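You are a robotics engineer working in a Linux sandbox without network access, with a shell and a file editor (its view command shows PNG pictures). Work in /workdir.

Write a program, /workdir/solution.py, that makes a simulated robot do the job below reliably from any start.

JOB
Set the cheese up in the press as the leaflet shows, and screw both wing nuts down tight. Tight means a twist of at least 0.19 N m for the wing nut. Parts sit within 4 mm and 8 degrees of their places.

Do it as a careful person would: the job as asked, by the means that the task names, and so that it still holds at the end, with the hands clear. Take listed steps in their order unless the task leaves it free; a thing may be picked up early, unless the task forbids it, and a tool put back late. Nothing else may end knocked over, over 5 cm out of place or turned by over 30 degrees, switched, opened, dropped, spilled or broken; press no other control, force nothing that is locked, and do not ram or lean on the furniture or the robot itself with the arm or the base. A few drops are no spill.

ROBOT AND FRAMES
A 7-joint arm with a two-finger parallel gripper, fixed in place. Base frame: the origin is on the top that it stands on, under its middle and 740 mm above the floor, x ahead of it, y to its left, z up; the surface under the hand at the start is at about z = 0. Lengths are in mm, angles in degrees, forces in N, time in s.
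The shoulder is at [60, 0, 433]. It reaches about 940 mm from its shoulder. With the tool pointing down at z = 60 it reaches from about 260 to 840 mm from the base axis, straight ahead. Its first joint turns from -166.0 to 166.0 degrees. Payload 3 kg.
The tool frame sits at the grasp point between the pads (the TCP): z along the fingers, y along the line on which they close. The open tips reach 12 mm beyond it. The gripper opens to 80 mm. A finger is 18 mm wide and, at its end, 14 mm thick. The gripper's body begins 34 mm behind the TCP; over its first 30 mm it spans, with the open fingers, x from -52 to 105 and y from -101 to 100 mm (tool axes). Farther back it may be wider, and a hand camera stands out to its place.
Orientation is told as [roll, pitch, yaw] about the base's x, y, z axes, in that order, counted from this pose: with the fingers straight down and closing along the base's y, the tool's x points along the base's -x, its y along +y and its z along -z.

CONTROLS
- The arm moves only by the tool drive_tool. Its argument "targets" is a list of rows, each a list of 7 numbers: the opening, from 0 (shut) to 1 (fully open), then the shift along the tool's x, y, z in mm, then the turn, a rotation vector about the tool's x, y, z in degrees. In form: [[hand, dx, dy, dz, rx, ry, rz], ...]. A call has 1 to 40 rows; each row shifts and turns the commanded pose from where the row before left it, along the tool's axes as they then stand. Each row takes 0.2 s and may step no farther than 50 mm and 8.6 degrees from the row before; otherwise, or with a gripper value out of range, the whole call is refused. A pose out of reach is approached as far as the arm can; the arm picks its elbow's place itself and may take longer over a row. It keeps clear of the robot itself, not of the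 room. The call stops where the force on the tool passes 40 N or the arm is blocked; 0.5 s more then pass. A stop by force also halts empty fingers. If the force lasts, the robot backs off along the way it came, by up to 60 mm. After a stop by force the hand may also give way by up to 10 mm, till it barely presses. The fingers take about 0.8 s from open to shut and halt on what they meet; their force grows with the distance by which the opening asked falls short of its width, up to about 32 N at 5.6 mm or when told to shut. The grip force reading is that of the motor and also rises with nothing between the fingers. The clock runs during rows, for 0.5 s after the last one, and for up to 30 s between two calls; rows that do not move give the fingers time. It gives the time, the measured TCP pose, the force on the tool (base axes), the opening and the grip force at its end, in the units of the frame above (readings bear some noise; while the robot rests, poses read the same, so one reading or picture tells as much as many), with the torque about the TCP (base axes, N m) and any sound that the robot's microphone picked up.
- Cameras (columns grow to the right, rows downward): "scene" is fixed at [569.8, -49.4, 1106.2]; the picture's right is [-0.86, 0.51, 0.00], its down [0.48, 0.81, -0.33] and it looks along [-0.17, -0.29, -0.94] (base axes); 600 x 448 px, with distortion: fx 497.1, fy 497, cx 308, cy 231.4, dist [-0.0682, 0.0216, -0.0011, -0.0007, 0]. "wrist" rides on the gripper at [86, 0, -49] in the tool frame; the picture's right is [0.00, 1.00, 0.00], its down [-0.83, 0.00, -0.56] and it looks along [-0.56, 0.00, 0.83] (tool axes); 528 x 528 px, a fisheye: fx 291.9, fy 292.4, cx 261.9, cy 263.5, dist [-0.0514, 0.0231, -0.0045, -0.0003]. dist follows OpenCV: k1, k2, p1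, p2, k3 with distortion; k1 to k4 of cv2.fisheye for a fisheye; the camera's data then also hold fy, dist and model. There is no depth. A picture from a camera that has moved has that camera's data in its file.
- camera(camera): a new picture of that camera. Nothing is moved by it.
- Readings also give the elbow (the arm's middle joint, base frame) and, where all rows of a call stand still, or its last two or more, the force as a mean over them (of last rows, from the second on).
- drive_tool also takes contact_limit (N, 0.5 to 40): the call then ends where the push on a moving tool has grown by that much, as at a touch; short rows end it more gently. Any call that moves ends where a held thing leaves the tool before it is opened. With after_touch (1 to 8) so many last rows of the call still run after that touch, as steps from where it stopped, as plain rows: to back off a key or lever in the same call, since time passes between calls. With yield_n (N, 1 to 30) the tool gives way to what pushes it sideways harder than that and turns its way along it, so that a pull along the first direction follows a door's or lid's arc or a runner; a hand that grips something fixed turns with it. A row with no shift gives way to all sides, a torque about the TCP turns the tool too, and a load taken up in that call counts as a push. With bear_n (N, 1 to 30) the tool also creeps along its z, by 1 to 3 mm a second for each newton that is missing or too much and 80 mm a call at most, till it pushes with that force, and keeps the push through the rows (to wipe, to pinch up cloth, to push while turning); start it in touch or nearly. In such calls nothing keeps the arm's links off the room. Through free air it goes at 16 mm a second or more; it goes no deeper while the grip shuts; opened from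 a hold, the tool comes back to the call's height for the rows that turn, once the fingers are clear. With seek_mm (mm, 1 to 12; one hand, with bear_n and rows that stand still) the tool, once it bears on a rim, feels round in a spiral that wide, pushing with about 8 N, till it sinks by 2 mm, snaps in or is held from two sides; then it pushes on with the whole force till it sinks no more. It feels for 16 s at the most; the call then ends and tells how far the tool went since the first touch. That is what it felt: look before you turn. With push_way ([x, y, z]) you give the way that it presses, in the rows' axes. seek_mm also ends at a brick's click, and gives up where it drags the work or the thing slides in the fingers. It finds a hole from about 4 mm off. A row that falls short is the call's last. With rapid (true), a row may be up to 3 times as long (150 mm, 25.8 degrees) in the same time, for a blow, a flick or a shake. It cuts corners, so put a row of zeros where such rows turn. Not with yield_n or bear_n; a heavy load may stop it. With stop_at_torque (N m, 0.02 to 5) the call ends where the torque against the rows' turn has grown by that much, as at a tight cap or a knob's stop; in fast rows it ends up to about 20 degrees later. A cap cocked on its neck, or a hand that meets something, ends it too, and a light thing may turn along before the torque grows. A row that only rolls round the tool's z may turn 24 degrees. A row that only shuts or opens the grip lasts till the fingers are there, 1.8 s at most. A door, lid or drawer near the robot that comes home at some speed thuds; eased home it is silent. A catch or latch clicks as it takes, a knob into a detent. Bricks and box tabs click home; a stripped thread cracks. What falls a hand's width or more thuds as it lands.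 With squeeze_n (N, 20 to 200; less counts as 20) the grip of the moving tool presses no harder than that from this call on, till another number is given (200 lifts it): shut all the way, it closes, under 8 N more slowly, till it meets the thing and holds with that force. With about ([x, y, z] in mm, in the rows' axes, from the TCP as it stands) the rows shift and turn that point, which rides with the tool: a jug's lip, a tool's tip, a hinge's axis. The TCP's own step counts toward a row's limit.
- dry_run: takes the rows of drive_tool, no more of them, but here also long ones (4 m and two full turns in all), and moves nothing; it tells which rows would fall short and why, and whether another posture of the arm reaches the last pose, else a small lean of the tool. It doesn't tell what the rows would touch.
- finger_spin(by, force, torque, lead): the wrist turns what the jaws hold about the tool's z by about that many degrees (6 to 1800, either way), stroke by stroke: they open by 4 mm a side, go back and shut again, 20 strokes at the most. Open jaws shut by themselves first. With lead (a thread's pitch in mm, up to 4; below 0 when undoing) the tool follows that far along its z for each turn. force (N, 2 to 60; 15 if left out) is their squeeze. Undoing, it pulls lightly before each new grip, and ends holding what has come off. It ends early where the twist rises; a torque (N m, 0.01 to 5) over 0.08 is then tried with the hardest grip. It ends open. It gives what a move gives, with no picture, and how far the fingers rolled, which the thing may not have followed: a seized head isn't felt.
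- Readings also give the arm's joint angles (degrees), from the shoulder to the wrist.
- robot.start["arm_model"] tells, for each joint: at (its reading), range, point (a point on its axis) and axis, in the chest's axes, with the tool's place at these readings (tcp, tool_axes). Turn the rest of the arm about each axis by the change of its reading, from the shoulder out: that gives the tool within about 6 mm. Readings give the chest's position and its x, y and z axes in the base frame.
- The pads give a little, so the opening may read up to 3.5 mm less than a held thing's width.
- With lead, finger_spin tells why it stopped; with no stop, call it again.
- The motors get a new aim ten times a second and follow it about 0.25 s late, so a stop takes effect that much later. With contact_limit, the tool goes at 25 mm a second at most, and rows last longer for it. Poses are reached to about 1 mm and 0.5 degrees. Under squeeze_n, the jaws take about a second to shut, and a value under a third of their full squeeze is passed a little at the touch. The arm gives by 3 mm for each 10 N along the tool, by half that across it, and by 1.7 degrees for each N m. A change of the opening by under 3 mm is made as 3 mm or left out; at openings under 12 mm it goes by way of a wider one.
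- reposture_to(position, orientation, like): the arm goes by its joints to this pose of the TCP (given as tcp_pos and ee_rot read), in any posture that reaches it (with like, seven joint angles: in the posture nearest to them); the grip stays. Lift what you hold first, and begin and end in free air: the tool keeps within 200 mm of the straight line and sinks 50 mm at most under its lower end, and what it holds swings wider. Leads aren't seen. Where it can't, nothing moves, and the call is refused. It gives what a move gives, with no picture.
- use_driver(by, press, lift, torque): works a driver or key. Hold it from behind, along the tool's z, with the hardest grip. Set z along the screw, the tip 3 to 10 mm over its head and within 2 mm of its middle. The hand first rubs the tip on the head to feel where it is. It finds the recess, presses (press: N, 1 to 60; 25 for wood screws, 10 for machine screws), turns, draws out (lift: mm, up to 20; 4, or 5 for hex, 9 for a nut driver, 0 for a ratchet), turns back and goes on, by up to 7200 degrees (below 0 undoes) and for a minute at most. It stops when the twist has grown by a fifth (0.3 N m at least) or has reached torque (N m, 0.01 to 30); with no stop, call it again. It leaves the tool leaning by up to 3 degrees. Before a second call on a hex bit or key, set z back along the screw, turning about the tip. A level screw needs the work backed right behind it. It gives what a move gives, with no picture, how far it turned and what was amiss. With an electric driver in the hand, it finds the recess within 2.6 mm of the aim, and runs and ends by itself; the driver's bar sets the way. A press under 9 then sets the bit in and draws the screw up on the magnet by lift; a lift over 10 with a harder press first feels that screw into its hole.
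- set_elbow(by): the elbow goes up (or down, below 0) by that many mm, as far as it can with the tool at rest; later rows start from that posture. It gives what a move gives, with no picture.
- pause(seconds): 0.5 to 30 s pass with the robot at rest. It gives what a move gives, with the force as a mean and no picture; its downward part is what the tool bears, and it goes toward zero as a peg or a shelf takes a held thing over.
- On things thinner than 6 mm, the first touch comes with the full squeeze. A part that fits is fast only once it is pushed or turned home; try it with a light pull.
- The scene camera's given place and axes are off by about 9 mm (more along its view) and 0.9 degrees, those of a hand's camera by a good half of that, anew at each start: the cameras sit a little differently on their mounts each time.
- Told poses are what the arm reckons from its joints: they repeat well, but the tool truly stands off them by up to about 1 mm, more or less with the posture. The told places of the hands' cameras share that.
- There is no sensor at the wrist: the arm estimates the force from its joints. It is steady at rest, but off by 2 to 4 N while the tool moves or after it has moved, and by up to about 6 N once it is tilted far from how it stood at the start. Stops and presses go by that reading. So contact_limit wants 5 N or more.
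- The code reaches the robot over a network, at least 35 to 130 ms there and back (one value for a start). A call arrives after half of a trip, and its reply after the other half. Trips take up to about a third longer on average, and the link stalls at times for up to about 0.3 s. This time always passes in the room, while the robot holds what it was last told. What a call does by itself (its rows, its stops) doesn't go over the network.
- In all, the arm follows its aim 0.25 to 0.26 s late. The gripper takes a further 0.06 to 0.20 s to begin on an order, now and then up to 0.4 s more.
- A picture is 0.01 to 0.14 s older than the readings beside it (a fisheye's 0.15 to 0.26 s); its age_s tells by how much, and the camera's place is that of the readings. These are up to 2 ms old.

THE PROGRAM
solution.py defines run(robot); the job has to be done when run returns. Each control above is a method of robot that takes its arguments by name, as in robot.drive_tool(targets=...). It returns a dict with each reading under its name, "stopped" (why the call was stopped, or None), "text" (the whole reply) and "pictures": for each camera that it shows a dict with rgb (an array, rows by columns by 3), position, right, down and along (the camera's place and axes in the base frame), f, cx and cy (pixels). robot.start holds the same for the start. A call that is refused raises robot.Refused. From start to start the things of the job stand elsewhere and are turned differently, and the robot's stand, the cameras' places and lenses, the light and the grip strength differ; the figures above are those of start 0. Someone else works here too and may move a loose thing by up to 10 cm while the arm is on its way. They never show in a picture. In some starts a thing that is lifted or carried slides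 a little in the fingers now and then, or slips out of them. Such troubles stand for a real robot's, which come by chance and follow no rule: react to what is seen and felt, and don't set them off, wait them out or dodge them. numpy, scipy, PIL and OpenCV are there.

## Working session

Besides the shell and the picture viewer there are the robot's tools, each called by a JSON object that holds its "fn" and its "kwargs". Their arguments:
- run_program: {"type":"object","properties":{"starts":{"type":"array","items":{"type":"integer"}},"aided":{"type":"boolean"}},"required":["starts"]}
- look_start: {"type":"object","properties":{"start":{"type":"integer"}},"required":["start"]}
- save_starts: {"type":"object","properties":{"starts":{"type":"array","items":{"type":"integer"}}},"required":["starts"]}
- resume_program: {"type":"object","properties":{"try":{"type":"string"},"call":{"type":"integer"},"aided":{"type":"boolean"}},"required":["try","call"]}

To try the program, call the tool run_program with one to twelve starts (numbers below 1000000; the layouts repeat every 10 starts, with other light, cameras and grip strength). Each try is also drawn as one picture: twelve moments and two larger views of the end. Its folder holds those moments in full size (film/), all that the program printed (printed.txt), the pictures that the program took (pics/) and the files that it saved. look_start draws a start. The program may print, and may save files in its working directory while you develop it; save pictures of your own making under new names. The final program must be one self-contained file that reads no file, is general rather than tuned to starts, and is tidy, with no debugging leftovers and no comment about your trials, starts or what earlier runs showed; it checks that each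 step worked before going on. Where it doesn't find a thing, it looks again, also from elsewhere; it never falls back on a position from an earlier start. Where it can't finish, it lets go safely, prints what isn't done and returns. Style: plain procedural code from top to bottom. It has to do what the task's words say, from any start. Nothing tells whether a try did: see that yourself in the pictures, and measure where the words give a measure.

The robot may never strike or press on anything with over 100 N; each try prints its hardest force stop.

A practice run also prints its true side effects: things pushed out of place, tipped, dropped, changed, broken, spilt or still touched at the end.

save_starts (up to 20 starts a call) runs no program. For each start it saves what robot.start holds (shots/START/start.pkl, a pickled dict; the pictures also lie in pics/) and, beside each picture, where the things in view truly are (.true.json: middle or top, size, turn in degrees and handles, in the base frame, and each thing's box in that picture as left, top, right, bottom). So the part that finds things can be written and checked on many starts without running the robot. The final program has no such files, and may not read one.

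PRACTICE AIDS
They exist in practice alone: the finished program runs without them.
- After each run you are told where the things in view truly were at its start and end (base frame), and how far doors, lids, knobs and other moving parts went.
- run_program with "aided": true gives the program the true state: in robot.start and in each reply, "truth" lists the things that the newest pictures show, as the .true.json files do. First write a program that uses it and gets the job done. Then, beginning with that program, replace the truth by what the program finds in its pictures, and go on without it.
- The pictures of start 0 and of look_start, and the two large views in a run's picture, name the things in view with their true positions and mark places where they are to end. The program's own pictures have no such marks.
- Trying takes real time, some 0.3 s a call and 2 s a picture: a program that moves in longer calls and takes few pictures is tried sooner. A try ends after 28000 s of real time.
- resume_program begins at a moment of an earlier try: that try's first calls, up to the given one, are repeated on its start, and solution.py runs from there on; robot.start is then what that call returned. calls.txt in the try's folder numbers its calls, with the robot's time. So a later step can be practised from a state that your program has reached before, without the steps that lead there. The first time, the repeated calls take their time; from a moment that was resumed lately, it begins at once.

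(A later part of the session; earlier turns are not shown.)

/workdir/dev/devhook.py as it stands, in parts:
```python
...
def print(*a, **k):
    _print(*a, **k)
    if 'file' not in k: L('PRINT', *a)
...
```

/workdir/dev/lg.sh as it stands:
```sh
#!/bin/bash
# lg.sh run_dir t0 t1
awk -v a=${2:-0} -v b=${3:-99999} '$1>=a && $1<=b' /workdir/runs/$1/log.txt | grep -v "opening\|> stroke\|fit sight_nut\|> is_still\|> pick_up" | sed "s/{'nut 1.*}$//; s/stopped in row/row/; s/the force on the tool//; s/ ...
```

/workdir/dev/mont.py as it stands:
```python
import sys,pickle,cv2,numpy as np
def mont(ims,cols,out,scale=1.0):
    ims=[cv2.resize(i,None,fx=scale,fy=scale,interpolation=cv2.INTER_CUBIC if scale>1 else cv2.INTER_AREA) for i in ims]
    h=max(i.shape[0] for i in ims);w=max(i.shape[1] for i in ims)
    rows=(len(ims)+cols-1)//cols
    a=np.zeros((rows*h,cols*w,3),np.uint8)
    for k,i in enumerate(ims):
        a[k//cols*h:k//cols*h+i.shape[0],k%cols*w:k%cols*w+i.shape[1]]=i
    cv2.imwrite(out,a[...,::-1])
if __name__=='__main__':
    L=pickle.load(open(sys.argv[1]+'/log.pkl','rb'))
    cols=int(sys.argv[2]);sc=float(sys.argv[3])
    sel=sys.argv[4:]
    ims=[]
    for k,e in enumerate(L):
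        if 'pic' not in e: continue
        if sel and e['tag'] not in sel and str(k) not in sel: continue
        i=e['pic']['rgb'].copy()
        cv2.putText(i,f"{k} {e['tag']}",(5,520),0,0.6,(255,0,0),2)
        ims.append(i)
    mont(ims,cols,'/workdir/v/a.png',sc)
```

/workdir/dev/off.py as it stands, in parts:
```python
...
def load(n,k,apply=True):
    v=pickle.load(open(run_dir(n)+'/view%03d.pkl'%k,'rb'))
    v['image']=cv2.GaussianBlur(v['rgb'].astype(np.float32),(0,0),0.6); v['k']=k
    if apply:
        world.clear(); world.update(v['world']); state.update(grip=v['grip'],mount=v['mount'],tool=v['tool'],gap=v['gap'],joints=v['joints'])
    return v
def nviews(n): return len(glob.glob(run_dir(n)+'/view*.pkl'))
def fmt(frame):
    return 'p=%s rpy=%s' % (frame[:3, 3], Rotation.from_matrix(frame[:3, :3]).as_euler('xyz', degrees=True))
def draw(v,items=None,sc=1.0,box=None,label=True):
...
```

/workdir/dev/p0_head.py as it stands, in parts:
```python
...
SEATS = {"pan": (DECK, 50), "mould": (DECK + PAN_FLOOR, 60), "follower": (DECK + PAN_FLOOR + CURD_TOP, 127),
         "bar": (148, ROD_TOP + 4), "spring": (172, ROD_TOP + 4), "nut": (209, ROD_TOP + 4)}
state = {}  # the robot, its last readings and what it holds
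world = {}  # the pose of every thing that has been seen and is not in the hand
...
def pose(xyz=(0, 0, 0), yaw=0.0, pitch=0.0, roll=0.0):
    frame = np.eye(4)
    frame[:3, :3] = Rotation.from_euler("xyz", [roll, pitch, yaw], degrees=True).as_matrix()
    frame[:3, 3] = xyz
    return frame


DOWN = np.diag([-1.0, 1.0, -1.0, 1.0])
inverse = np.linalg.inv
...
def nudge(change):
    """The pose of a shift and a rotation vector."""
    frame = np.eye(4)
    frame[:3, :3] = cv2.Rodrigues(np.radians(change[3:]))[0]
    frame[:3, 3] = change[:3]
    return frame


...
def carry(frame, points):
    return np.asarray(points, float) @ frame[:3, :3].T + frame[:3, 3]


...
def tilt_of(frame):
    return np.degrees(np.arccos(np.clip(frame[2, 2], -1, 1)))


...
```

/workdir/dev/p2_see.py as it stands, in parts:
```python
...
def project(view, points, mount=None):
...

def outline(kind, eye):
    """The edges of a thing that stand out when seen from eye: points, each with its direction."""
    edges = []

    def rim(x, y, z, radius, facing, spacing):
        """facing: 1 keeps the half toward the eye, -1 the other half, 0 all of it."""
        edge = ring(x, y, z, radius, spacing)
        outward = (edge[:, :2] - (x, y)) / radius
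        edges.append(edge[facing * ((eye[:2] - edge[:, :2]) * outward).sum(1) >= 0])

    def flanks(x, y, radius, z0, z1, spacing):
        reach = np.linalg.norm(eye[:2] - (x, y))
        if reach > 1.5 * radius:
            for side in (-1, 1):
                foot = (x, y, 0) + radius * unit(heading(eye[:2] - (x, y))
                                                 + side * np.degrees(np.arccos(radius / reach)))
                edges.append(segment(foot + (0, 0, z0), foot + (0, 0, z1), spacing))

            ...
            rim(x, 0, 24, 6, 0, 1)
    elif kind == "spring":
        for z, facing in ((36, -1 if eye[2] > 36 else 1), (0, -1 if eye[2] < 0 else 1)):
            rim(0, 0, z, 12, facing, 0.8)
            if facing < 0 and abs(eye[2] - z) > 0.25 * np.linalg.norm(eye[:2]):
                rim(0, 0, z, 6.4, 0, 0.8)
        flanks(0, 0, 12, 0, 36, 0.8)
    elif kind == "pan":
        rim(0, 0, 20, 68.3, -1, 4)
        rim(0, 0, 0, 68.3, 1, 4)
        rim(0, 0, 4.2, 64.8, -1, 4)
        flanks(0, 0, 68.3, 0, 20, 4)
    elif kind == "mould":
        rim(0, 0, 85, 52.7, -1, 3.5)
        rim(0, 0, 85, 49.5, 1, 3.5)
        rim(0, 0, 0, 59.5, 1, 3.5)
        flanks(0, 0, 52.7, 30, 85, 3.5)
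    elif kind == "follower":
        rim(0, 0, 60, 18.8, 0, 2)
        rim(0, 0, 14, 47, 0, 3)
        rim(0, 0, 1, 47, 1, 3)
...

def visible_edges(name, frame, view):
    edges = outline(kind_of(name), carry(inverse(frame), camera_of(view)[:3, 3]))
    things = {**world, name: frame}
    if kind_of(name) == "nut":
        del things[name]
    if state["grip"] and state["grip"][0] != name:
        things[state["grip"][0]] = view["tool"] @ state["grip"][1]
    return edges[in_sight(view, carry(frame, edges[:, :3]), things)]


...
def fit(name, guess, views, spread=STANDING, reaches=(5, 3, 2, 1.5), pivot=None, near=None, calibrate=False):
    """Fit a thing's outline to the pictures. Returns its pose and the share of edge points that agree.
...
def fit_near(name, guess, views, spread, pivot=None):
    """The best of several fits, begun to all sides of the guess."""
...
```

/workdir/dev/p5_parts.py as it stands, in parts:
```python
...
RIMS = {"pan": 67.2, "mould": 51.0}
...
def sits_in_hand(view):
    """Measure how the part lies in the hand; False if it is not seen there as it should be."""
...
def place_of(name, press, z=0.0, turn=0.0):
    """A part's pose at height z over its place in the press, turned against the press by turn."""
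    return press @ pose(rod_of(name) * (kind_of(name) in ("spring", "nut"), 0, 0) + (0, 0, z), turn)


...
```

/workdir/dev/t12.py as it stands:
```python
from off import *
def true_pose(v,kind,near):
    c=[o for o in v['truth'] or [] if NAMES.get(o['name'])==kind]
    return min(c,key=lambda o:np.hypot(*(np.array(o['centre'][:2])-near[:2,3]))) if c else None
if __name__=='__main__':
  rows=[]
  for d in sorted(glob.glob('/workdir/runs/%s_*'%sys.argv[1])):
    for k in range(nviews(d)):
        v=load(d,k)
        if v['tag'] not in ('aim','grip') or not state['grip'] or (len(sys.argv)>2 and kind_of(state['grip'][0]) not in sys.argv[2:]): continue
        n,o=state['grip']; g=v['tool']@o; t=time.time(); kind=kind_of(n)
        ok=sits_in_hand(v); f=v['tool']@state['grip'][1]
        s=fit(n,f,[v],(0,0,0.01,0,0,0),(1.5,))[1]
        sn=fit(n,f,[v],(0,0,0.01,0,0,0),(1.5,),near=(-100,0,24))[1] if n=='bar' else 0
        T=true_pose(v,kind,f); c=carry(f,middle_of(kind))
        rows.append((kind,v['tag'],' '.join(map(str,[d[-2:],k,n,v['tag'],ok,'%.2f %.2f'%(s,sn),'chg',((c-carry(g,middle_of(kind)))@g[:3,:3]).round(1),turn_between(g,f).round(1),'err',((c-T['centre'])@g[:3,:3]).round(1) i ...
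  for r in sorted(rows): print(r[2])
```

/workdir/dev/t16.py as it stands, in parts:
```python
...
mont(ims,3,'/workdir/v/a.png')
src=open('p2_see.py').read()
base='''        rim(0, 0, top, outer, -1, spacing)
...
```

```bash
cd /workdir/dev; cat > t23.py <<'E'
from off import *
from t12 import true_pose
rows=[]
for d in sorted(glob.glob('/workdir/runs/02[02]_*')):
    for k in range(nviews(d)):
        v=load(d,k)
        if v['tag']!='check_seat': continue
        placed=[n for n in ('pan','mould','follower','bar') if n in world and np.linalg.norm((world[n]-world['press'])[:2,3])<15]
        name=placed[-1]
        if name=='bar': continue
        press,sp=fit('press',world['press'],[v],(3,3,0,0,0,1))
        g=pose(place_of(name,press,SEATS[name][0])[:3,3])
        f,s=fit_near(name,g,[v],(5,5,0,0,0,0))
        f2,s2=fit_near(name,g,[v],(5,5,3,2,2,1))
        T,P=true_pose(v,name,f),true_pose(v,'press',press)
        t=np.array(T['centre'][:2])-P['centre'][:2]
        R=v['tool'][:2,:2]
        rows.append((name,d[-2:],'true',t,'err flat',(((f-press)[:2,3]-t)@R).round(1),'%.2f'%s,'err free',(((f2-press)[:2,3]-t)@R).round(1),'%.2f'%s2,'tilt %.1f z %.1f'%(tilt_of(f2),f2[2,3]-g[2,3])))
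for r in sorted(rows,key=lambda r:r[:2]): print(*r)
E
python3 t23.py
```

```text
follower 21 true [ 0. -1.] err flat [-0.7  0.4] 0.82 err free [-0.5  0.1] 0.83 tilt 0.4 z 0.1
follower 22 true [-1.  0.] err flat [-1.1 -0.3] 0.75 err free [ 0.  -0.4] 0.79 tilt 0.6 z 1.1
follower 23 true [0. 0.] err flat [-0.7  0.1] 0.80 err free [-1.1 -0.2] 0.83 tilt 0.4 z -0.4
follower 24 true [0. 0.] err flat [ 0.1 -0.1] 0.84 err free [ 0.7 -0. ] 0.84 tilt 0.3 z 0.6
follower 25 true [-1. -1.] err flat [0.1 0.1] 0.75 err free [0.9 0.1] 0.80 tilt 0.5 z 0.6
follower 26 true [-1.  0.] err flat [-0.9  0.3] 0.86 err free [-0.8  0.1] 0.87 tilt 0.4 z 0.1
follower 40 true [2. 1.] err flat [0.  0.1] 0.84 err free [1.2 0.1] 0.85 tilt 0.6 z 1.1
follower 41 true [ 1. -1.] err flat [-0.6  0.7] 0.77 err free [-0.4  0.9] 0.77 tilt 0.3 z 0.3
follower 42 true [-1.  0.] err flat [-0.2 -0.1] 0.93 err free [ 0.1 -0.2] 0.89 tilt 0.2 z 0.2
mould 21 true [1. 0.] err flat [-0.4 -0.5] 0.85 err free [-0.4 -0.4] 0.88 tilt 0.3 z 0.7
mould 22 true [0. 0.] err flat [ 0.2 -0. ] 0.85 err free [0.5 0. ] 0.89 tilt 0.1 z 0.9
mould 23 true [-1.  0.] err flat [-0.1 -0.9] 0.75 err free [ 0.  -0.8] 0.92 tilt 0.1 z 1.0
mould 24 true [ 0. -1.] err flat [-0.3 -0.4] 0.77 err free [-0.4 -0.2] 0.84 tilt 0.3 z 0.8
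mould 25 true [-1. -1.] err flat [-0.7  0.7] 0.64 err free [-0.5  0.8] 0.86 tilt 0.2 z 1.3
mould 26 true [0. 1.] err flat [-0.5 -0.6] 0.70 err free [-0.3 -0.5] 0.88 tilt 0.0 z 1.0
mould 40 true [1. 2.] err flat [-0.2  1. ] 0.59 err free [-0.2  0.7] 0.87 tilt 0.2 z 1.3
mould 41 true [ 1. -2.] err flat [-0.  -0.4] 0.52 err free [ 0.5 -0.3] 0.86 tilt 0.1 z 1.4
mould 42 true [0. 1.] err flat [-0.4  0.2] 0.81 err free [-0.3  0.2] 0.88 tilt 0.3 z 0.8
pan 21 true [0. 3.] err flat [-1.5 -1.6] 0.71 err free [-1.6 -2.2] 0.73 tilt 1.2 z -0.9
pan 22 true [0. 0.] err flat [-0.4  0.9] 0.62 err free [-0.1  0.8] 0.71 tilt 0.5 z 0.7
pan 23 true [2. 0.] err flat [-0.5  0.4] 0.69 err free [-0.3  0.3] 0.78 tilt 0.4 z 0.3
pan 24 true [2. 2.] err flat [-0.1 -1.1] 0.76 err free [-0.1 -1.1] 0.71 tilt 0.3 z 0.2
pan 25 true [1. 1.] err flat [-1.   0.6] 0.67 err free [-0.5  0.4] 0.79 tilt 0.1 z 0.7
pan 26 true [-2.  2.] err flat [-1.6 -1.3] 0.64 err free [-2.  -2.7] 0.66 tilt 1.5 z -1.0
pan 40 true [1. 1.] err flat [-0.6  0.8] 0.72 err free [-0.1  0.6] 0.75 tilt 0.2 z 0.6
pan 41 true [ 2. -1.] err flat [-0.8  0.6] 0.66 err free [-0.2  0.3] 0.73 tilt 0.3 z 0.6
pan 42 true [1. 1.] err flat [-0.7  1. ] 0.82 err free [-0.6  0.9] 0.80 tilt 0.3 z 0.3
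```

```bash
cd /workdir/dev; cat > t24.py <<'E'
from off import *
from t12 import true_pose
rows=[]
for d in sorted(glob.glob('/workdir/runs/02[02]_*')):
    for k in range(nviews(d)):
        v=load(d,k)
        if v['tag']!='check_seat': continue
        placed=[n for n in ('pan','mould','follower','bar') if n in world and np.linalg.norm((world[n]-world['press'])[:2,3])<15]
        name=placed[-1]
        if name not in RIMS: continue
        f=world[name]; press=world['press']
        T,P=true_pose(v,name,f),true_pose(v,'press',press)
        t=np.array(T['centre'][:2])-P['centre'][:2]
        R=v['tool'][:2,:2]; side=np.sign((f-v['tool'])[:2,3]@R[:,1])
        S=np.array([1,side])
        rows.append((name,d[-2:],'side',side,'true off',((t@R)*S).round(1),'believed off',(((f-press)[:2,3]@R)*S).round(1),'press err',(((press[:2,3]-P['centre'][:2])@R)*S).round(1),'z %.1f'%f[2,3],'tilt %.1f'%tilt_of(f),'hand tilt %.1f'%tilt_of(v['tool']@DOWN)))
for r in sorted(rows,key=lambda r:r[:2]): print(*r)
E
python3 t24.py; ./lg.sh 023_start57 0 900 230 | grep -B12 -A6 PRINT | head -60
```

```text
mould 21 side -1.0 true off [-0.5 -0.9] believed off [-0.3 -0.7] press err [0.4 0.1] z 36.6 tilt 0.1 hand tilt 0.5
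mould 22 side -1.0 true off [ 0. -0.] believed off [0.3 0.2] press err [0.1 0.2] z 37.6 tilt 0.0 hand tilt 0.2
mould 23 side -1.0 true off [-0.4 -0.9] believed off [0.2 0.3] press err [-0.7 -1.1] z 37.6 tilt 0.2 hand tilt 0.7
mould 24 side -1.0 true off [-0.9  0.4] believed off [-0.  -0.7] press err [-0.4 -0.5] z 36.8 tilt 0.1 hand tilt 0.2
mould 25 side 1.0 true off [-1.  1.] believed off [-0.9  0.8] press err [0.5 0.4] z 37.9 tilt 0.2 hand tilt 0.6
mould 26 side -1.0 true off [ 0.2 -1. ] believed off [-0.4 -0.2] press err [ 1.1 -0.4] z 36.8 tilt 0.1 hand tilt 0.7
mould 40 side 1.0 true off [-0.6 -2.2] believed off [ 0.4 -1.3] press err [ 0.3 -0.8] z 37.6 tilt 0.2 hand tilt 0.9
mould 41 side 1.0 true off [2.1 0.8] believed off [ 2.2 -0.4] press err [0.8 0.4] z 37.4 tilt 0.0 hand tilt 0.8
mould 42 side -1.0 true off [-0.4  0.9] believed off [ 0.4 -0.3] press err [-1.  -0.1] z 36.9 tilt 0.2 hand tilt 0.5
pan 21 side -1.0 true off [ 2.1 -2.2] believed off [-0.5 -0.3] press err [0.4 0. ] z 30.8 tilt 0.2 hand tilt 2.9
pan 22 side 1.0 true off [0. 0.] believed off [-0.7  0.4] press err [ 0.2 -0.1] z 33.1 tilt 0.2 hand tilt 3.4
pan 23 side 1.0 true off [ 1.3 -1.5] believed off [-0.1 -0.7] press err [-0.9  0.9] z 30.9 tilt 0.2 hand tilt 3.4
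pan 24 side -1.0 true off [ 1.2 -2.6] believed off [-0.5 -0.4] press err [-0.4 -0.5] z 31.7 tilt 0.3 hand tilt 3.0
pan 25 side 1.0 true off [ 1. -1.] believed off [-0. -1.] press err [0.5 0.4] z 32.4 tilt 0.3 hand tilt 4.0
pan 26 side -1.0 true off [ 1.8 -2.2] believed off [-0.3  0.5] press err [ 1.  -0.7] z 30.6 tilt 0.2 hand tilt 3.6
pan 40 side 1.0 true off [ 0.1 -1.4] believed off [0.1 0.2] press err [ 0.3 -0.8] z 33.5 tilt 0.1 hand tilt 4.2
pan 41 side 1.0 true off [ 2.1 -0.6] believed off [ 0.1 -0.2] press err [0.8 0.4] z 33.9 tilt 0.2 hand tilt 3.9
pan 42 side 1.0 true off [ 0.8 -1.1] believed off [ 0.7 -0.8] press err [-1.  -0.1] z 33.6 tilt 0.0 hand tilt 3.8
 206.5 > check_seat follower 
 207.6 look 20 check_seat p=[541.9 -79.5 235.8] rpy=[ -0.1 1.3 137.1] gap 53.5
 207.6 fit check_press press p=[541.6 -79.3 0. ] rpy=[0. 0. 2.2] 0.83 change p=[ 0. -0.2 0. ] rpy=[0. 0. 0.2] 
 207.6 fit_near check_seat follower p=[542.8 -79.9 88.6] rpy=[ -0.2 0.7 137.1] 0.89 change p=[-1.3 -0.4 0.6] rpy=[-0.2 0.7 -0. ] 
 207.6 > grip bar 
 214.4 travelled: p=[288.5, -172.0, 109.1] rot=[0.3, -0.1, -177.3] F=[0.1, 0.2, 1.1] gap=53.5 q=[-30, 19, -13, 170, -25, -9, -200] 
 215.6 look 21 is_still_there p=[ 288.5 -172.1 108.9] rpy=[ -0.1 0. -177.3] gap 53.5
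 215.6 find bar 140 p=[ 249.1 -173.8 0. ] rpy=[0. 0. 2.6] 0.94 0.55 0.58 0.46 
 220.9 drive feel_to 11 : p=[287.6, -172.4, 19.0] rot=[-0.1, 0.0, -177.3] F=[-1.8, -0.1, 1.5] gap=64.5 q=[-23, 45, -19, 159, -32, -25, -190] 
 223.8 look 22 grip p=[ 287.5 -172.8 18.9] rpy=[ 0.1 0.4 -177.4] gap 41.9
 223.8 fit_near sits_in_hand bar p=[ 250. -174.8 1.4] rpy=[ -0. -0.2 -177.5] 0.75 change p=[-0.9 1. 1.4] rpy=[-0. -0.2 -0.1] 
 225.5 drive move 4 {}: p=[288.1, -172.7, 19.0] rot=[0.1, 0.3, -177.4] F=[1.2, 0.0, 2.4] gap=41.9 q=[-22, 45, -19, 159, -32, -26, -190] row 1: passed its limit at 40 N (the readings are from af
 225.5 PRINT Mishap: the hand did not get to its place (row 1: passed its limit at 40 N (the readings are from after the stop); the commanded pose is now the measured one).
 225.5 > back_off 
 227.4 drive back_off 1 {'contact_limit': 20}: p=[287.9, -172.8, 19.1] rot=[0.1, 0.4, -177.4] F=[-0.1, 1.0, 0.5] gap=41.9 q=[-22, 45, -19, 159, -32, -26, -190] 
 227.4 > set_aside 
 230.1 > set_down 29.165026980475382 
 232.4 drive feel_to 10 : p=[317.7, -203.9, 18.9] rot=[0.0, 0.4, -177.4] F=[0.0, 1.0, -2.1] gap=41.9 q=[-29, 43, -16, 153, -38, -18, -187] row 9: passed its limit at 40 N (the readings are from af
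 233.5 drive feel_to 4 : p=[318.6, -204.0, 18.1] rot=[0.1, 0.4, -177.4] F=[-1.4, 0.1, -1.4] gap=41.9 q=[-29, 43, -16, 152, -38, -18, -187] row 2: touch
--
 339.2 look 32 grip p=[387.8 92.1 36.8] rpy=[ 0. 0. -60.2] gap 23.5
 339.2 fit_near sits_in_hand spring 2 p=[387.6 93.6 11.1] rpy=[ -0. -0.2 -60.2] 0.74 change p=[-0.9 0.1 1.1] rpy=[-0. -0.2 0. ] 
 342.8 > aim spring 2 
 350.6 swing off [-18.6 -2.7 0.1 148.4 0.3 34.5 39.2] [ -7.3 -2.9 -11.3 148.5 -1. 34.4 40. ]
 350.6 travelled: p=[476.8, -139.0, 274.9] rot=[-0.1, 0.1, -57.8] F=[-1.3, 0.5, -0.7] gap=23.5 q=[-7, -3, -11, 148, -1, 34, 40] 
 353.4 look 33 aim p=[ 476.3 -139.8 259.3] rpy=[ 0. 0.2 -57.8] gap 23.5
 353.4 fit_near sits_in_hand spring 2 p=[ 478.7 -142.3 232.2] rpy=[ -0. -1.7 -57.8] 0.74 change p=[ 4.9 0.1 -1.4] rpy=[ 0. -1.7 0. ] 
 353.4 fit_near sits_in_hand spring 2 p=[ 478.7 -142.3 232.2] rpy=[ 0. -1.7 -57.8] 0.74 change p=[ 0. 0. -0.] rpy=[-0. 0. -0.] 
 353.4 fit check_press press p=[541.2 -78.7 0. ] rpy=[0. 0. 2.1] 0.89 change p=[-0.4 0.4 0. ] rpy=[ 0. 0. -0.] 
 353.4 fit aim press near p=[541.1 -78.4 0. ] rpy=[0. 0. 2.1] 0.88 change p=[-0.5 0.6 0. ] rpy=[0. 0. 0.] 
 360.3 > lead_in spring 2 
 362.3 drive feel_to 13 : p=[438.9, -80.0, 247.1] rot=[-0.1, 2.0, -57.8] F=[-1.3, 1.6, 2.2] gap=23.5 q=[-4, -6, -8, 158, 1, 30, 44] row 7: touch
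 362.3 PRINT Mishap: the spring missed its rod.
 362.3 > back_off 
 364.7 drive back_off 2 {'contact_limit': 20}: p=[438.4, -81.1, 263.5] rot=[-0.1, 2.0, -57.8] F=[-0.8, 0.6, -1.4] gap=23.5 q=[-5, -9, -8, 157, 0, 33, 45] 
 364.7 > set_aside 
 369.8 > set_down 264.2498302235695 
 389.1 drive feel_to 89 : p=[379.5, 9.4, 27.0] rot=[0.2, 1.9, -57.9] F=[-2.1, 0.4, 3.6] gap=23.5 q=[-6, 39, 10, 157, 17, -16, 43] row 7: touch
 390.2 drive feel_to 4 : p=[379.5, 9.5, 27.0] rot=[0.2, 1.9, -57.9] F=[-2.1, 0.4, 3.7] gap=23.5 q=[-6, 39, 10, 157, 17, -16, 43] row 2: touch
--
 759.2 drive roll 13 {'stop_at_torque': 0.55}: p=[640.5, -75.7, 227.5] rot=[0.0, -0.1, -53.0] F=[-2.2, 0.7, 3.6] gap=20.5 q=[4, 24, -11, 120, 7, 37, 41] 
 767.9 drive roll 12 {'stop_at_torque': 0.55}: p=[640.9, -76.4, 227.1] rot=[0.3, 0.0, -52.7] F=[-1.9, 1.7, 3.2] gap=20.5 q=[3, 24, -11, 120, 8, 37, 40] 
 790.9 drive roll 72 {'stop_at_torque': 0.5}: p=[640.8, -76.0, 225.9] rot=[0.0, -0.2, -52.6] F=[-0.6, -0.4, 1.0] gap=20.5 q=[4, 24, -11, 120, 7, 37, 40] 
 814.6 drive roll 73 {'stop_at_torque': 0.5}: p=[641.2, -76.1, 225.6] rot=[0.0, 0.0, -52.2] F=[-0.6, -0.2, 0.4] gap=20.5 q=[3, 24, -11, 120, 7, 37, 40] 
 823.1 drive roll 73 {'stop_at_torque': 0.5}: p=[640.7, -75.5, 225.3] rot=[-0.3, 0.1, 116.0] F=[0.1, 0.3, 1.3] gap=21.1 q=[-26, 25, 18, 120, -12, 37, -115] row 6: the torque grew by the amount asked; the commanded pose is now the 
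 823.1 > is_tight 
 825.7 drive roll 15 {'stop_at_torque': 0.42}: p=[640.9, -75.8, 224.8] rot=[-0.2, 0.2, 117.2] F=[0.5, 0.1, 1.5] gap=20.8 q=[-26, 25, 18, 120, -12, 37, -116] row 4: the torque grew by the amount asked; the commanded pose is now the
 829.0 drive roll 15 {'stop_at_torque': 0.42}: p=[640.9, -75.8, 224.8] rot=[-0.1, 0.2, 117.3] F=[-0.5, 1.4, 1.8] gap=20.5 q=[-26, 25, 18, 120, -13, 37, -116] row 5: the torque grew by the amount asked; the commanded pose is now th
 835.2 travelled: p=[673.6, -62.7, 283.8] rot=[0.2, -0.2, 22.4] F=[-1.8, 0.2, 0.5] gap=63.7 q=[-7, 22, 1, 112, 0, 46, -28] 
 836.3 look 47 sight_nut p=[673.5 -62.8 283.8] rpy=[ 0.2 -0.2 22.5] gap 63.7
 836.3 fit check_press press p=[541.9 -80.6 0. ] rpy=[0. 0. 2.1] 0.79 change p=[ 0.2 -1.6 0. ] rpy=[0. 0. 0.1] 
 836.3 sight_nut nut 1 210.4 p=[640.9 -76.1 208.8] rpy=[ 0. 0. 156.4]
 838.3 PRINT The cheese is set up in the press and both wing nuts are tight.
```

```bash
cd /workdir/dev; python3 - <<'E'
from off import *
d='/workdir/runs/023_start57'
ims=[]; box=(190,270,340,420)
v=load(d,32); sits_in_hand(v); n=state['grip'][0]; ims.append(draw(v,{n:v['tool']@state['grip'][1]},sc=3,box=box))
v=load(d,33); ims.append(draw(v,{},sc=3,box=box)); ims.append(draw(v,{n:v['tool']@state['grip'][1]},sc=3,box=box))
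g=v['tool']@state['grip'][1]
for st in [np.zeros(6)]+[s*x for x in np.diag((3.2,0,3.2,0,4.8,0)) if x.any() for s in (-1,1)]:
  for r in ((3,2,1.5),(10,6,4,2.5,1.5)):
    f,s=fit(n,v['tool']@nudge(st)@inverse(v['tool'])@g,[v],(4,1,4,0,6,1),r,v['tool']); print(st,len(r),fmt(inverse(g)@f),'%.2f'%s)
sits_in_hand(v); ims.append(draw(v,{n:v['tool']@state['grip'][1]},sc=3,box=box))
mont(ims,2,'/workdir/v/a.png')
E
```

```text
[0. 0. 0. 0. 0. 0.] 3 p=[-0.34  0.04  0.33] rpy=[0.   0.13 0.  ] 0.70
[0. 0. 0. 0. 0. 0.] 5 p=[ 4.87  0.13 -1.41] rpy=[-0.  -1.7  0. ] 0.73
[-3.2 -0.  -0.  -0.  -0.  -0. ] 3 p=[ 4.9   0.15 -1.44] rpy=[-0.   -1.63 -0.  ] 0.72
[-3.2 -0.  -0.  -0.  -0.  -0. ] 5 p=[ 4.87  0.14 -1.41] rpy=[-0.   -1.69 -0.  ] 0.73
[3.2 0.  0.  0.  0.  0. ] 3 p=[-0.33  0.04  1.05] rpy=[-0.   -5.61 -0.  ] 0.51
[3.2 0.  0.  0.  0.  0. ] 5 p=[-0.32  0.04  0.32] rpy=[0.   0.12 0.  ] 0.69
[-0.  -0.  -3.2 -0.  -0.  -0. ] 3 p=[ 0.89 -0.06  2.12] rpy=[ 0.    1.02 -0.  ] 0.37
[-0.  -0.  -3.2 -0.  -0.  -0. ] 5 p=[ 4.88  0.14 -1.42] rpy=[-0.   -1.69 -0.  ] 0.74
[0.  0.  3.2 0.  0.  0. ] 3 p=[ 0.9  -0.36 -2.33] rpy=[-0.   -3.19 -0.  ] 0.39
[0.  0.  3.2 0.  0.  0. ] 5 p=[-0.33  0.04  0.33] rpy=[ 0.    0.12 -0.  ] 0.70
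[-0.  -0.  -0.  -0.  -4.8 -0. ] 3 p=[-0.34  0.04  0.33] rpy=[-0.    0.13 -0.  ] 0.70
[-0.  -0.  -0.  -0.  -4.8 -0. ] 5 p=[ 4.89  0.14 -1.42] rpy=[-0.   -1.69 -0.  ] 0.73
[0.  0.  0.  0.  4.8 0. ] 3 p=[-0.33  0.04  0.33] rpy=[0.   0.13 0.  ] 0.70
[0.  0.  0.  0.  4.8 0. ] 5 p=[ 4.86  0.14 -1.41] rpy=[ 0.   -1.69 -0.  ] 0.74
```

View /workdir/v/a.png

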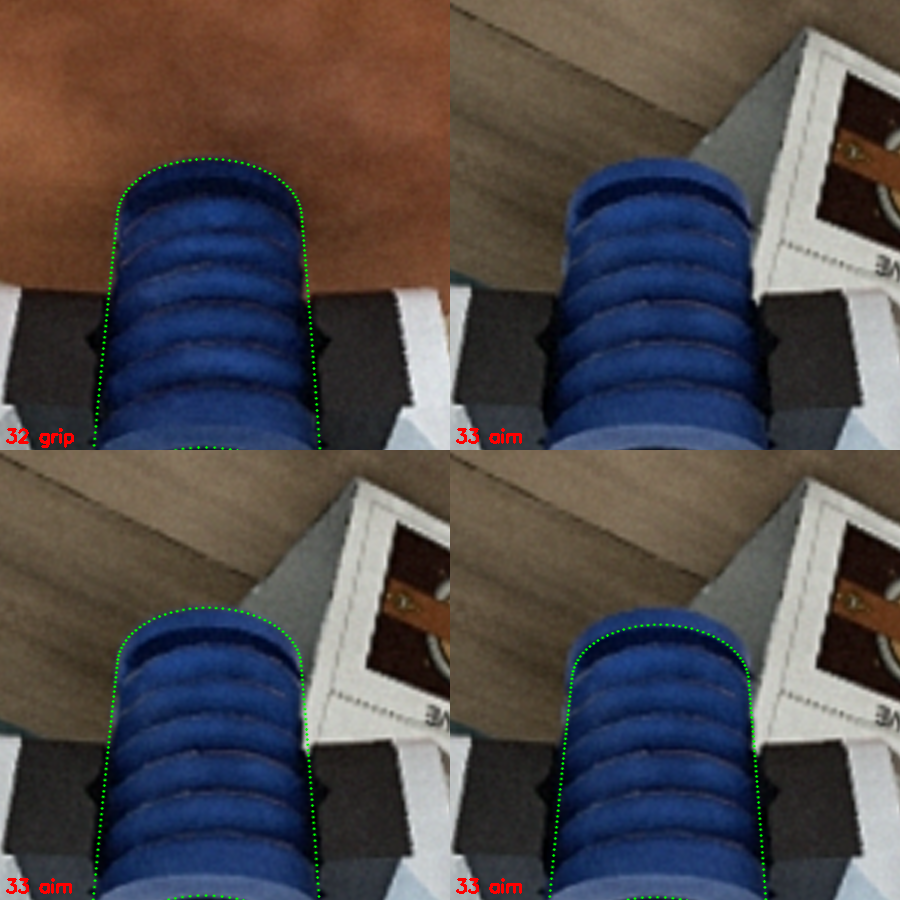

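```bash
cd /workdir/dev; python3 - <<'E'
from off import *
from t12 import true_pose
ims=[]
for d in ('020_start21','020_start26','020_start24','022_start40'):
    d='/workdir/runs/'+d
    for k in range(nviews(d)):
        v=load(d,k)
        if v['tag']=='check_seat': break
    T=true_pose(v,'pan',world['pan']); P=true_pose(v,'press',world['press'])
    press,sp=fit('press',world['press'],[v],(3,3,0,0,0,1))
    g=pose((*(np.array(T['centre'][:2])-P['centre'][:2]+press[:2,3]),32))
    c=project(v,g[:3,3][None])[0]; box=(int(c[0])-130,int(c[1])-115,int(c[0])+130,int(c[1])+145)
    ims.append(draw(v,{'pan':g},sc=2.4,box=box))
mont(ims,2,'/workdir/v/a.png')
E
```

```text
(no output)
```

View /workdir/v/a.png

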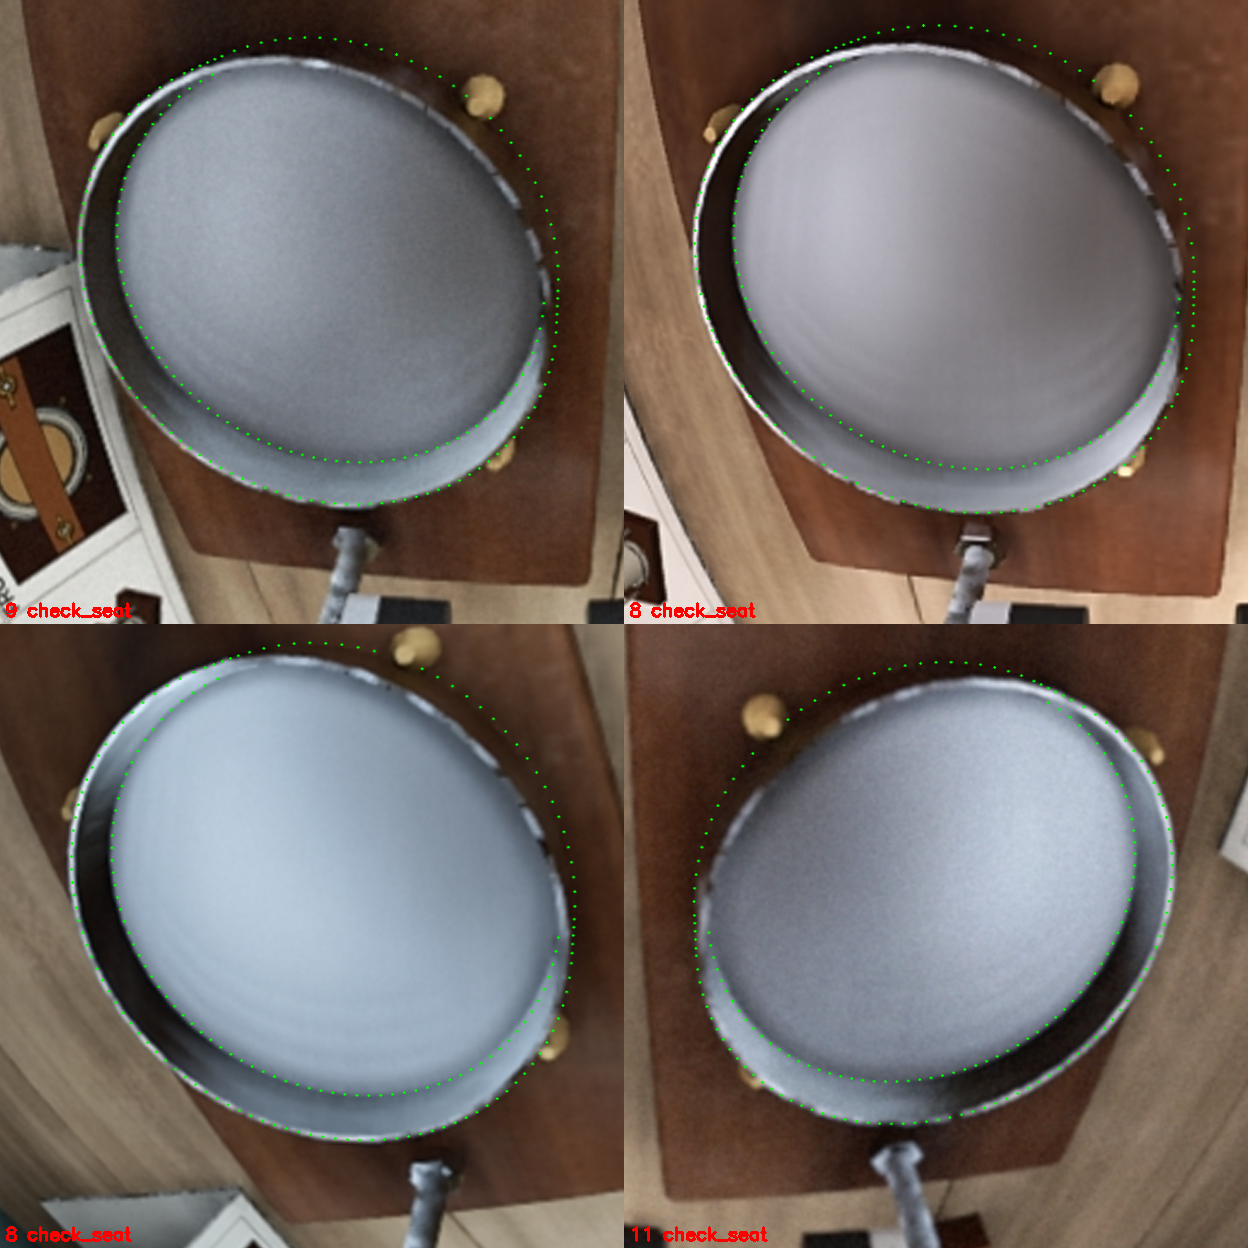

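```bash
cd /workdir/dev; cat > t25.py <<'E'
import off
from off import *
from t12 import true_pose
src=open('p2_see.py').read()
a=src.index('def outline'); b=src.index('def visible_edges')
base=src[a:b]
old=base[base.index('        rim(0, 0, 20, 68.3, -1, 4)'):base.index('    elif kind == "mould"')]
def variant(rims):
    exec(base.replace(old,''.join('        rim(0, 0, %s, %s, %s, 4)\n'%r for r in rims)+'        flanks(0, 0, 68.3, 0, 20, 4)\n'),off.__dict__)
data=[]
for d in sorted(glob.glob('/workdir/runs/02[02]_*')):
    first=True
    for k in range(min(nviews(d),22)):
        v=load(d,k)
        if v['tag']=='check_seat' and first: data.append(('seat',d,k)); first=False
        if v['tag'] in('aim','grip') and state['grip'] and state['grip'][0]=='pan' and v['tag']=='aim': data.append(('aim',d,k))
for rims in eval(sys.argv[1]):
    variant(rims); E={'seat':[],'aim':[]}
    for tag,d,k in data:
        v=load(d,k)
        if tag=='seat':
            press,sp=fit('press',world['press'],[v],(3,3,0,0,0,1))
            f,s=fit_near('pan',pose(place_of('pan',press,32)[:3,3]),[v],(5,5,1,0,0,0))
            T,P=true_pose(v,'pan',f),true_pose(v,'press',press)
            e=(f-press)[:2,3]-(np.array(T['centre'][:2])-P['centre'][:2]); dz=f[2,3]-32
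        else:
            ok=sits_in_hand(v); f=v['tool']@state['grip'][1]; T=true_pose(v,'pan',f); c=carry(f,(0,0,10)); e=c[:2]-T['centre'][:2]; dz=c[2]-T['centre'][2]
            s=fit('pan',f,[v],(0,0,0.01,0,0,0),(1.5,))[1]
        R=v['tool'][:2,:2]; side=np.sign((f-v['tool'])[:2,3]@R[:,1])
        E[tag].append([*((e@R)*[1,side]),dz,s])
    print(rims)
    for t,e in E.items(): e=np.array(e); print('   ',t,len(e),'mean',e.mean(0),'sd',e.std(0),'max %.1f'%np.hypot(*e[:,:2].T).max(),'min share %.2f'%e[:,3].min())
E
python3 t25.py "[[(20,68.3,-1),(0,68.3,1),(4.2,64.8,-1)],[(20,68.3,0),(0,68.3,1),(4.2,64.8,-1)],[(20,68.3,0),(4.2,64.8,-1)],[(20.5,68.6,0),(4.2,64.8,-1)],[(20.5,68.6,0),(0,68.3,1),(4.2,64.8,-1)],[(20.5,68.6,-1),(20.5,66.6,1),(4.2,64.8,-1)],[(20.5,68.6,-1),(20.5,67.6,1),(4.5,65.5,-1)]]"
```

```text
[(20, 68.3, -1), (0, 68.3, 1), (4.2, 64.8, -1)]
    seat 9 mean [-0.7   0.94  0.22  0.74] sd [0.89 0.77 0.64 0.04] max 4.1 min share 0.62
    aim 9 mean [-0.72  0.8   1.04  0.86] sd [0.47 0.32 0.26 0.06] max 1.5 min share 0.74
[(20, 68.3, 0), (0, 68.3, 1), (4.2, 64.8, -1)]
    seat 9 mean [-0.35  0.61  0.45  0.74] sd [0.47 0.35 0.32 0.05] max 1.8 min share 0.65
    aim 9 mean [-0.48  0.85  1.98  0.73] sd [1.06 0.93 3.52 0.05] max 2.7 min share 0.66
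[(20, 68.3, 0), (4.2, 64.8, -1)]
    seat 9 mean [-0.34  0.61  0.46  0.85] sd [0.47 0.35 0.31 0.05] max 1.7 min share 0.72
    aim 9 mean [-0.2   0.47  0.99  0.87] sd [0.55 0.23 0.37 0.06] max 1.3 min share 0.78
[(20.5, 68.6, 0), (4.2, 64.8, -1)]
    seat 9 mean [-0.66  0.79 -0.1   0.9 ] sd [0.47 0.33 0.25 0.05] max 2.1 min share 0.81
    aim 9 mean [-0.37  0.74  0.48  0.91] sd [0.38 0.3  0.18 0.03] max 1.2 min share 0.87
[(20.5, 68.6, 0), (0, 68.3, 1), (4.2, 64.8, -1)]
    seat 9 mean [-0.67  0.79 -0.11  0.8 ] sd [0.47 0.33 0.25 0.05] max 2.1 min share 0.71
    aim 9 mean [-0.66  0.89  0.72  0.77] sd [0.43 0.27 0.34 0.03] max 1.5 min share 0.73
[(20.5, 68.6, -1), (20.5, 66.6, 1), (4.2, 64.8, -1)]
    seat 9 mean [-0.54  0.68 -0.02  0.87] sd [0.41 0.31 0.21 0.05] max 1.8 min share 0.76
    aim 9 mean [-0.3   0.65  0.38  0.88] sd [0.42 0.31 0.18 0.04] max 1.2 min share 0.81
[(20.5, 68.6, -1), (20.5, 67.6, 1), (4.5, 65.5, -1)]
    seat 9 mean [-0.75  0.98 -0.99  0.65] sd [0.65 0.66 0.53 0.04] max 2.7 min share 0.61
    aim 9 mean [-0.29  0.77  0.09  0.81] sd [1.15 0.48 0.41 0.07] max 2.6 min share 0.68
```

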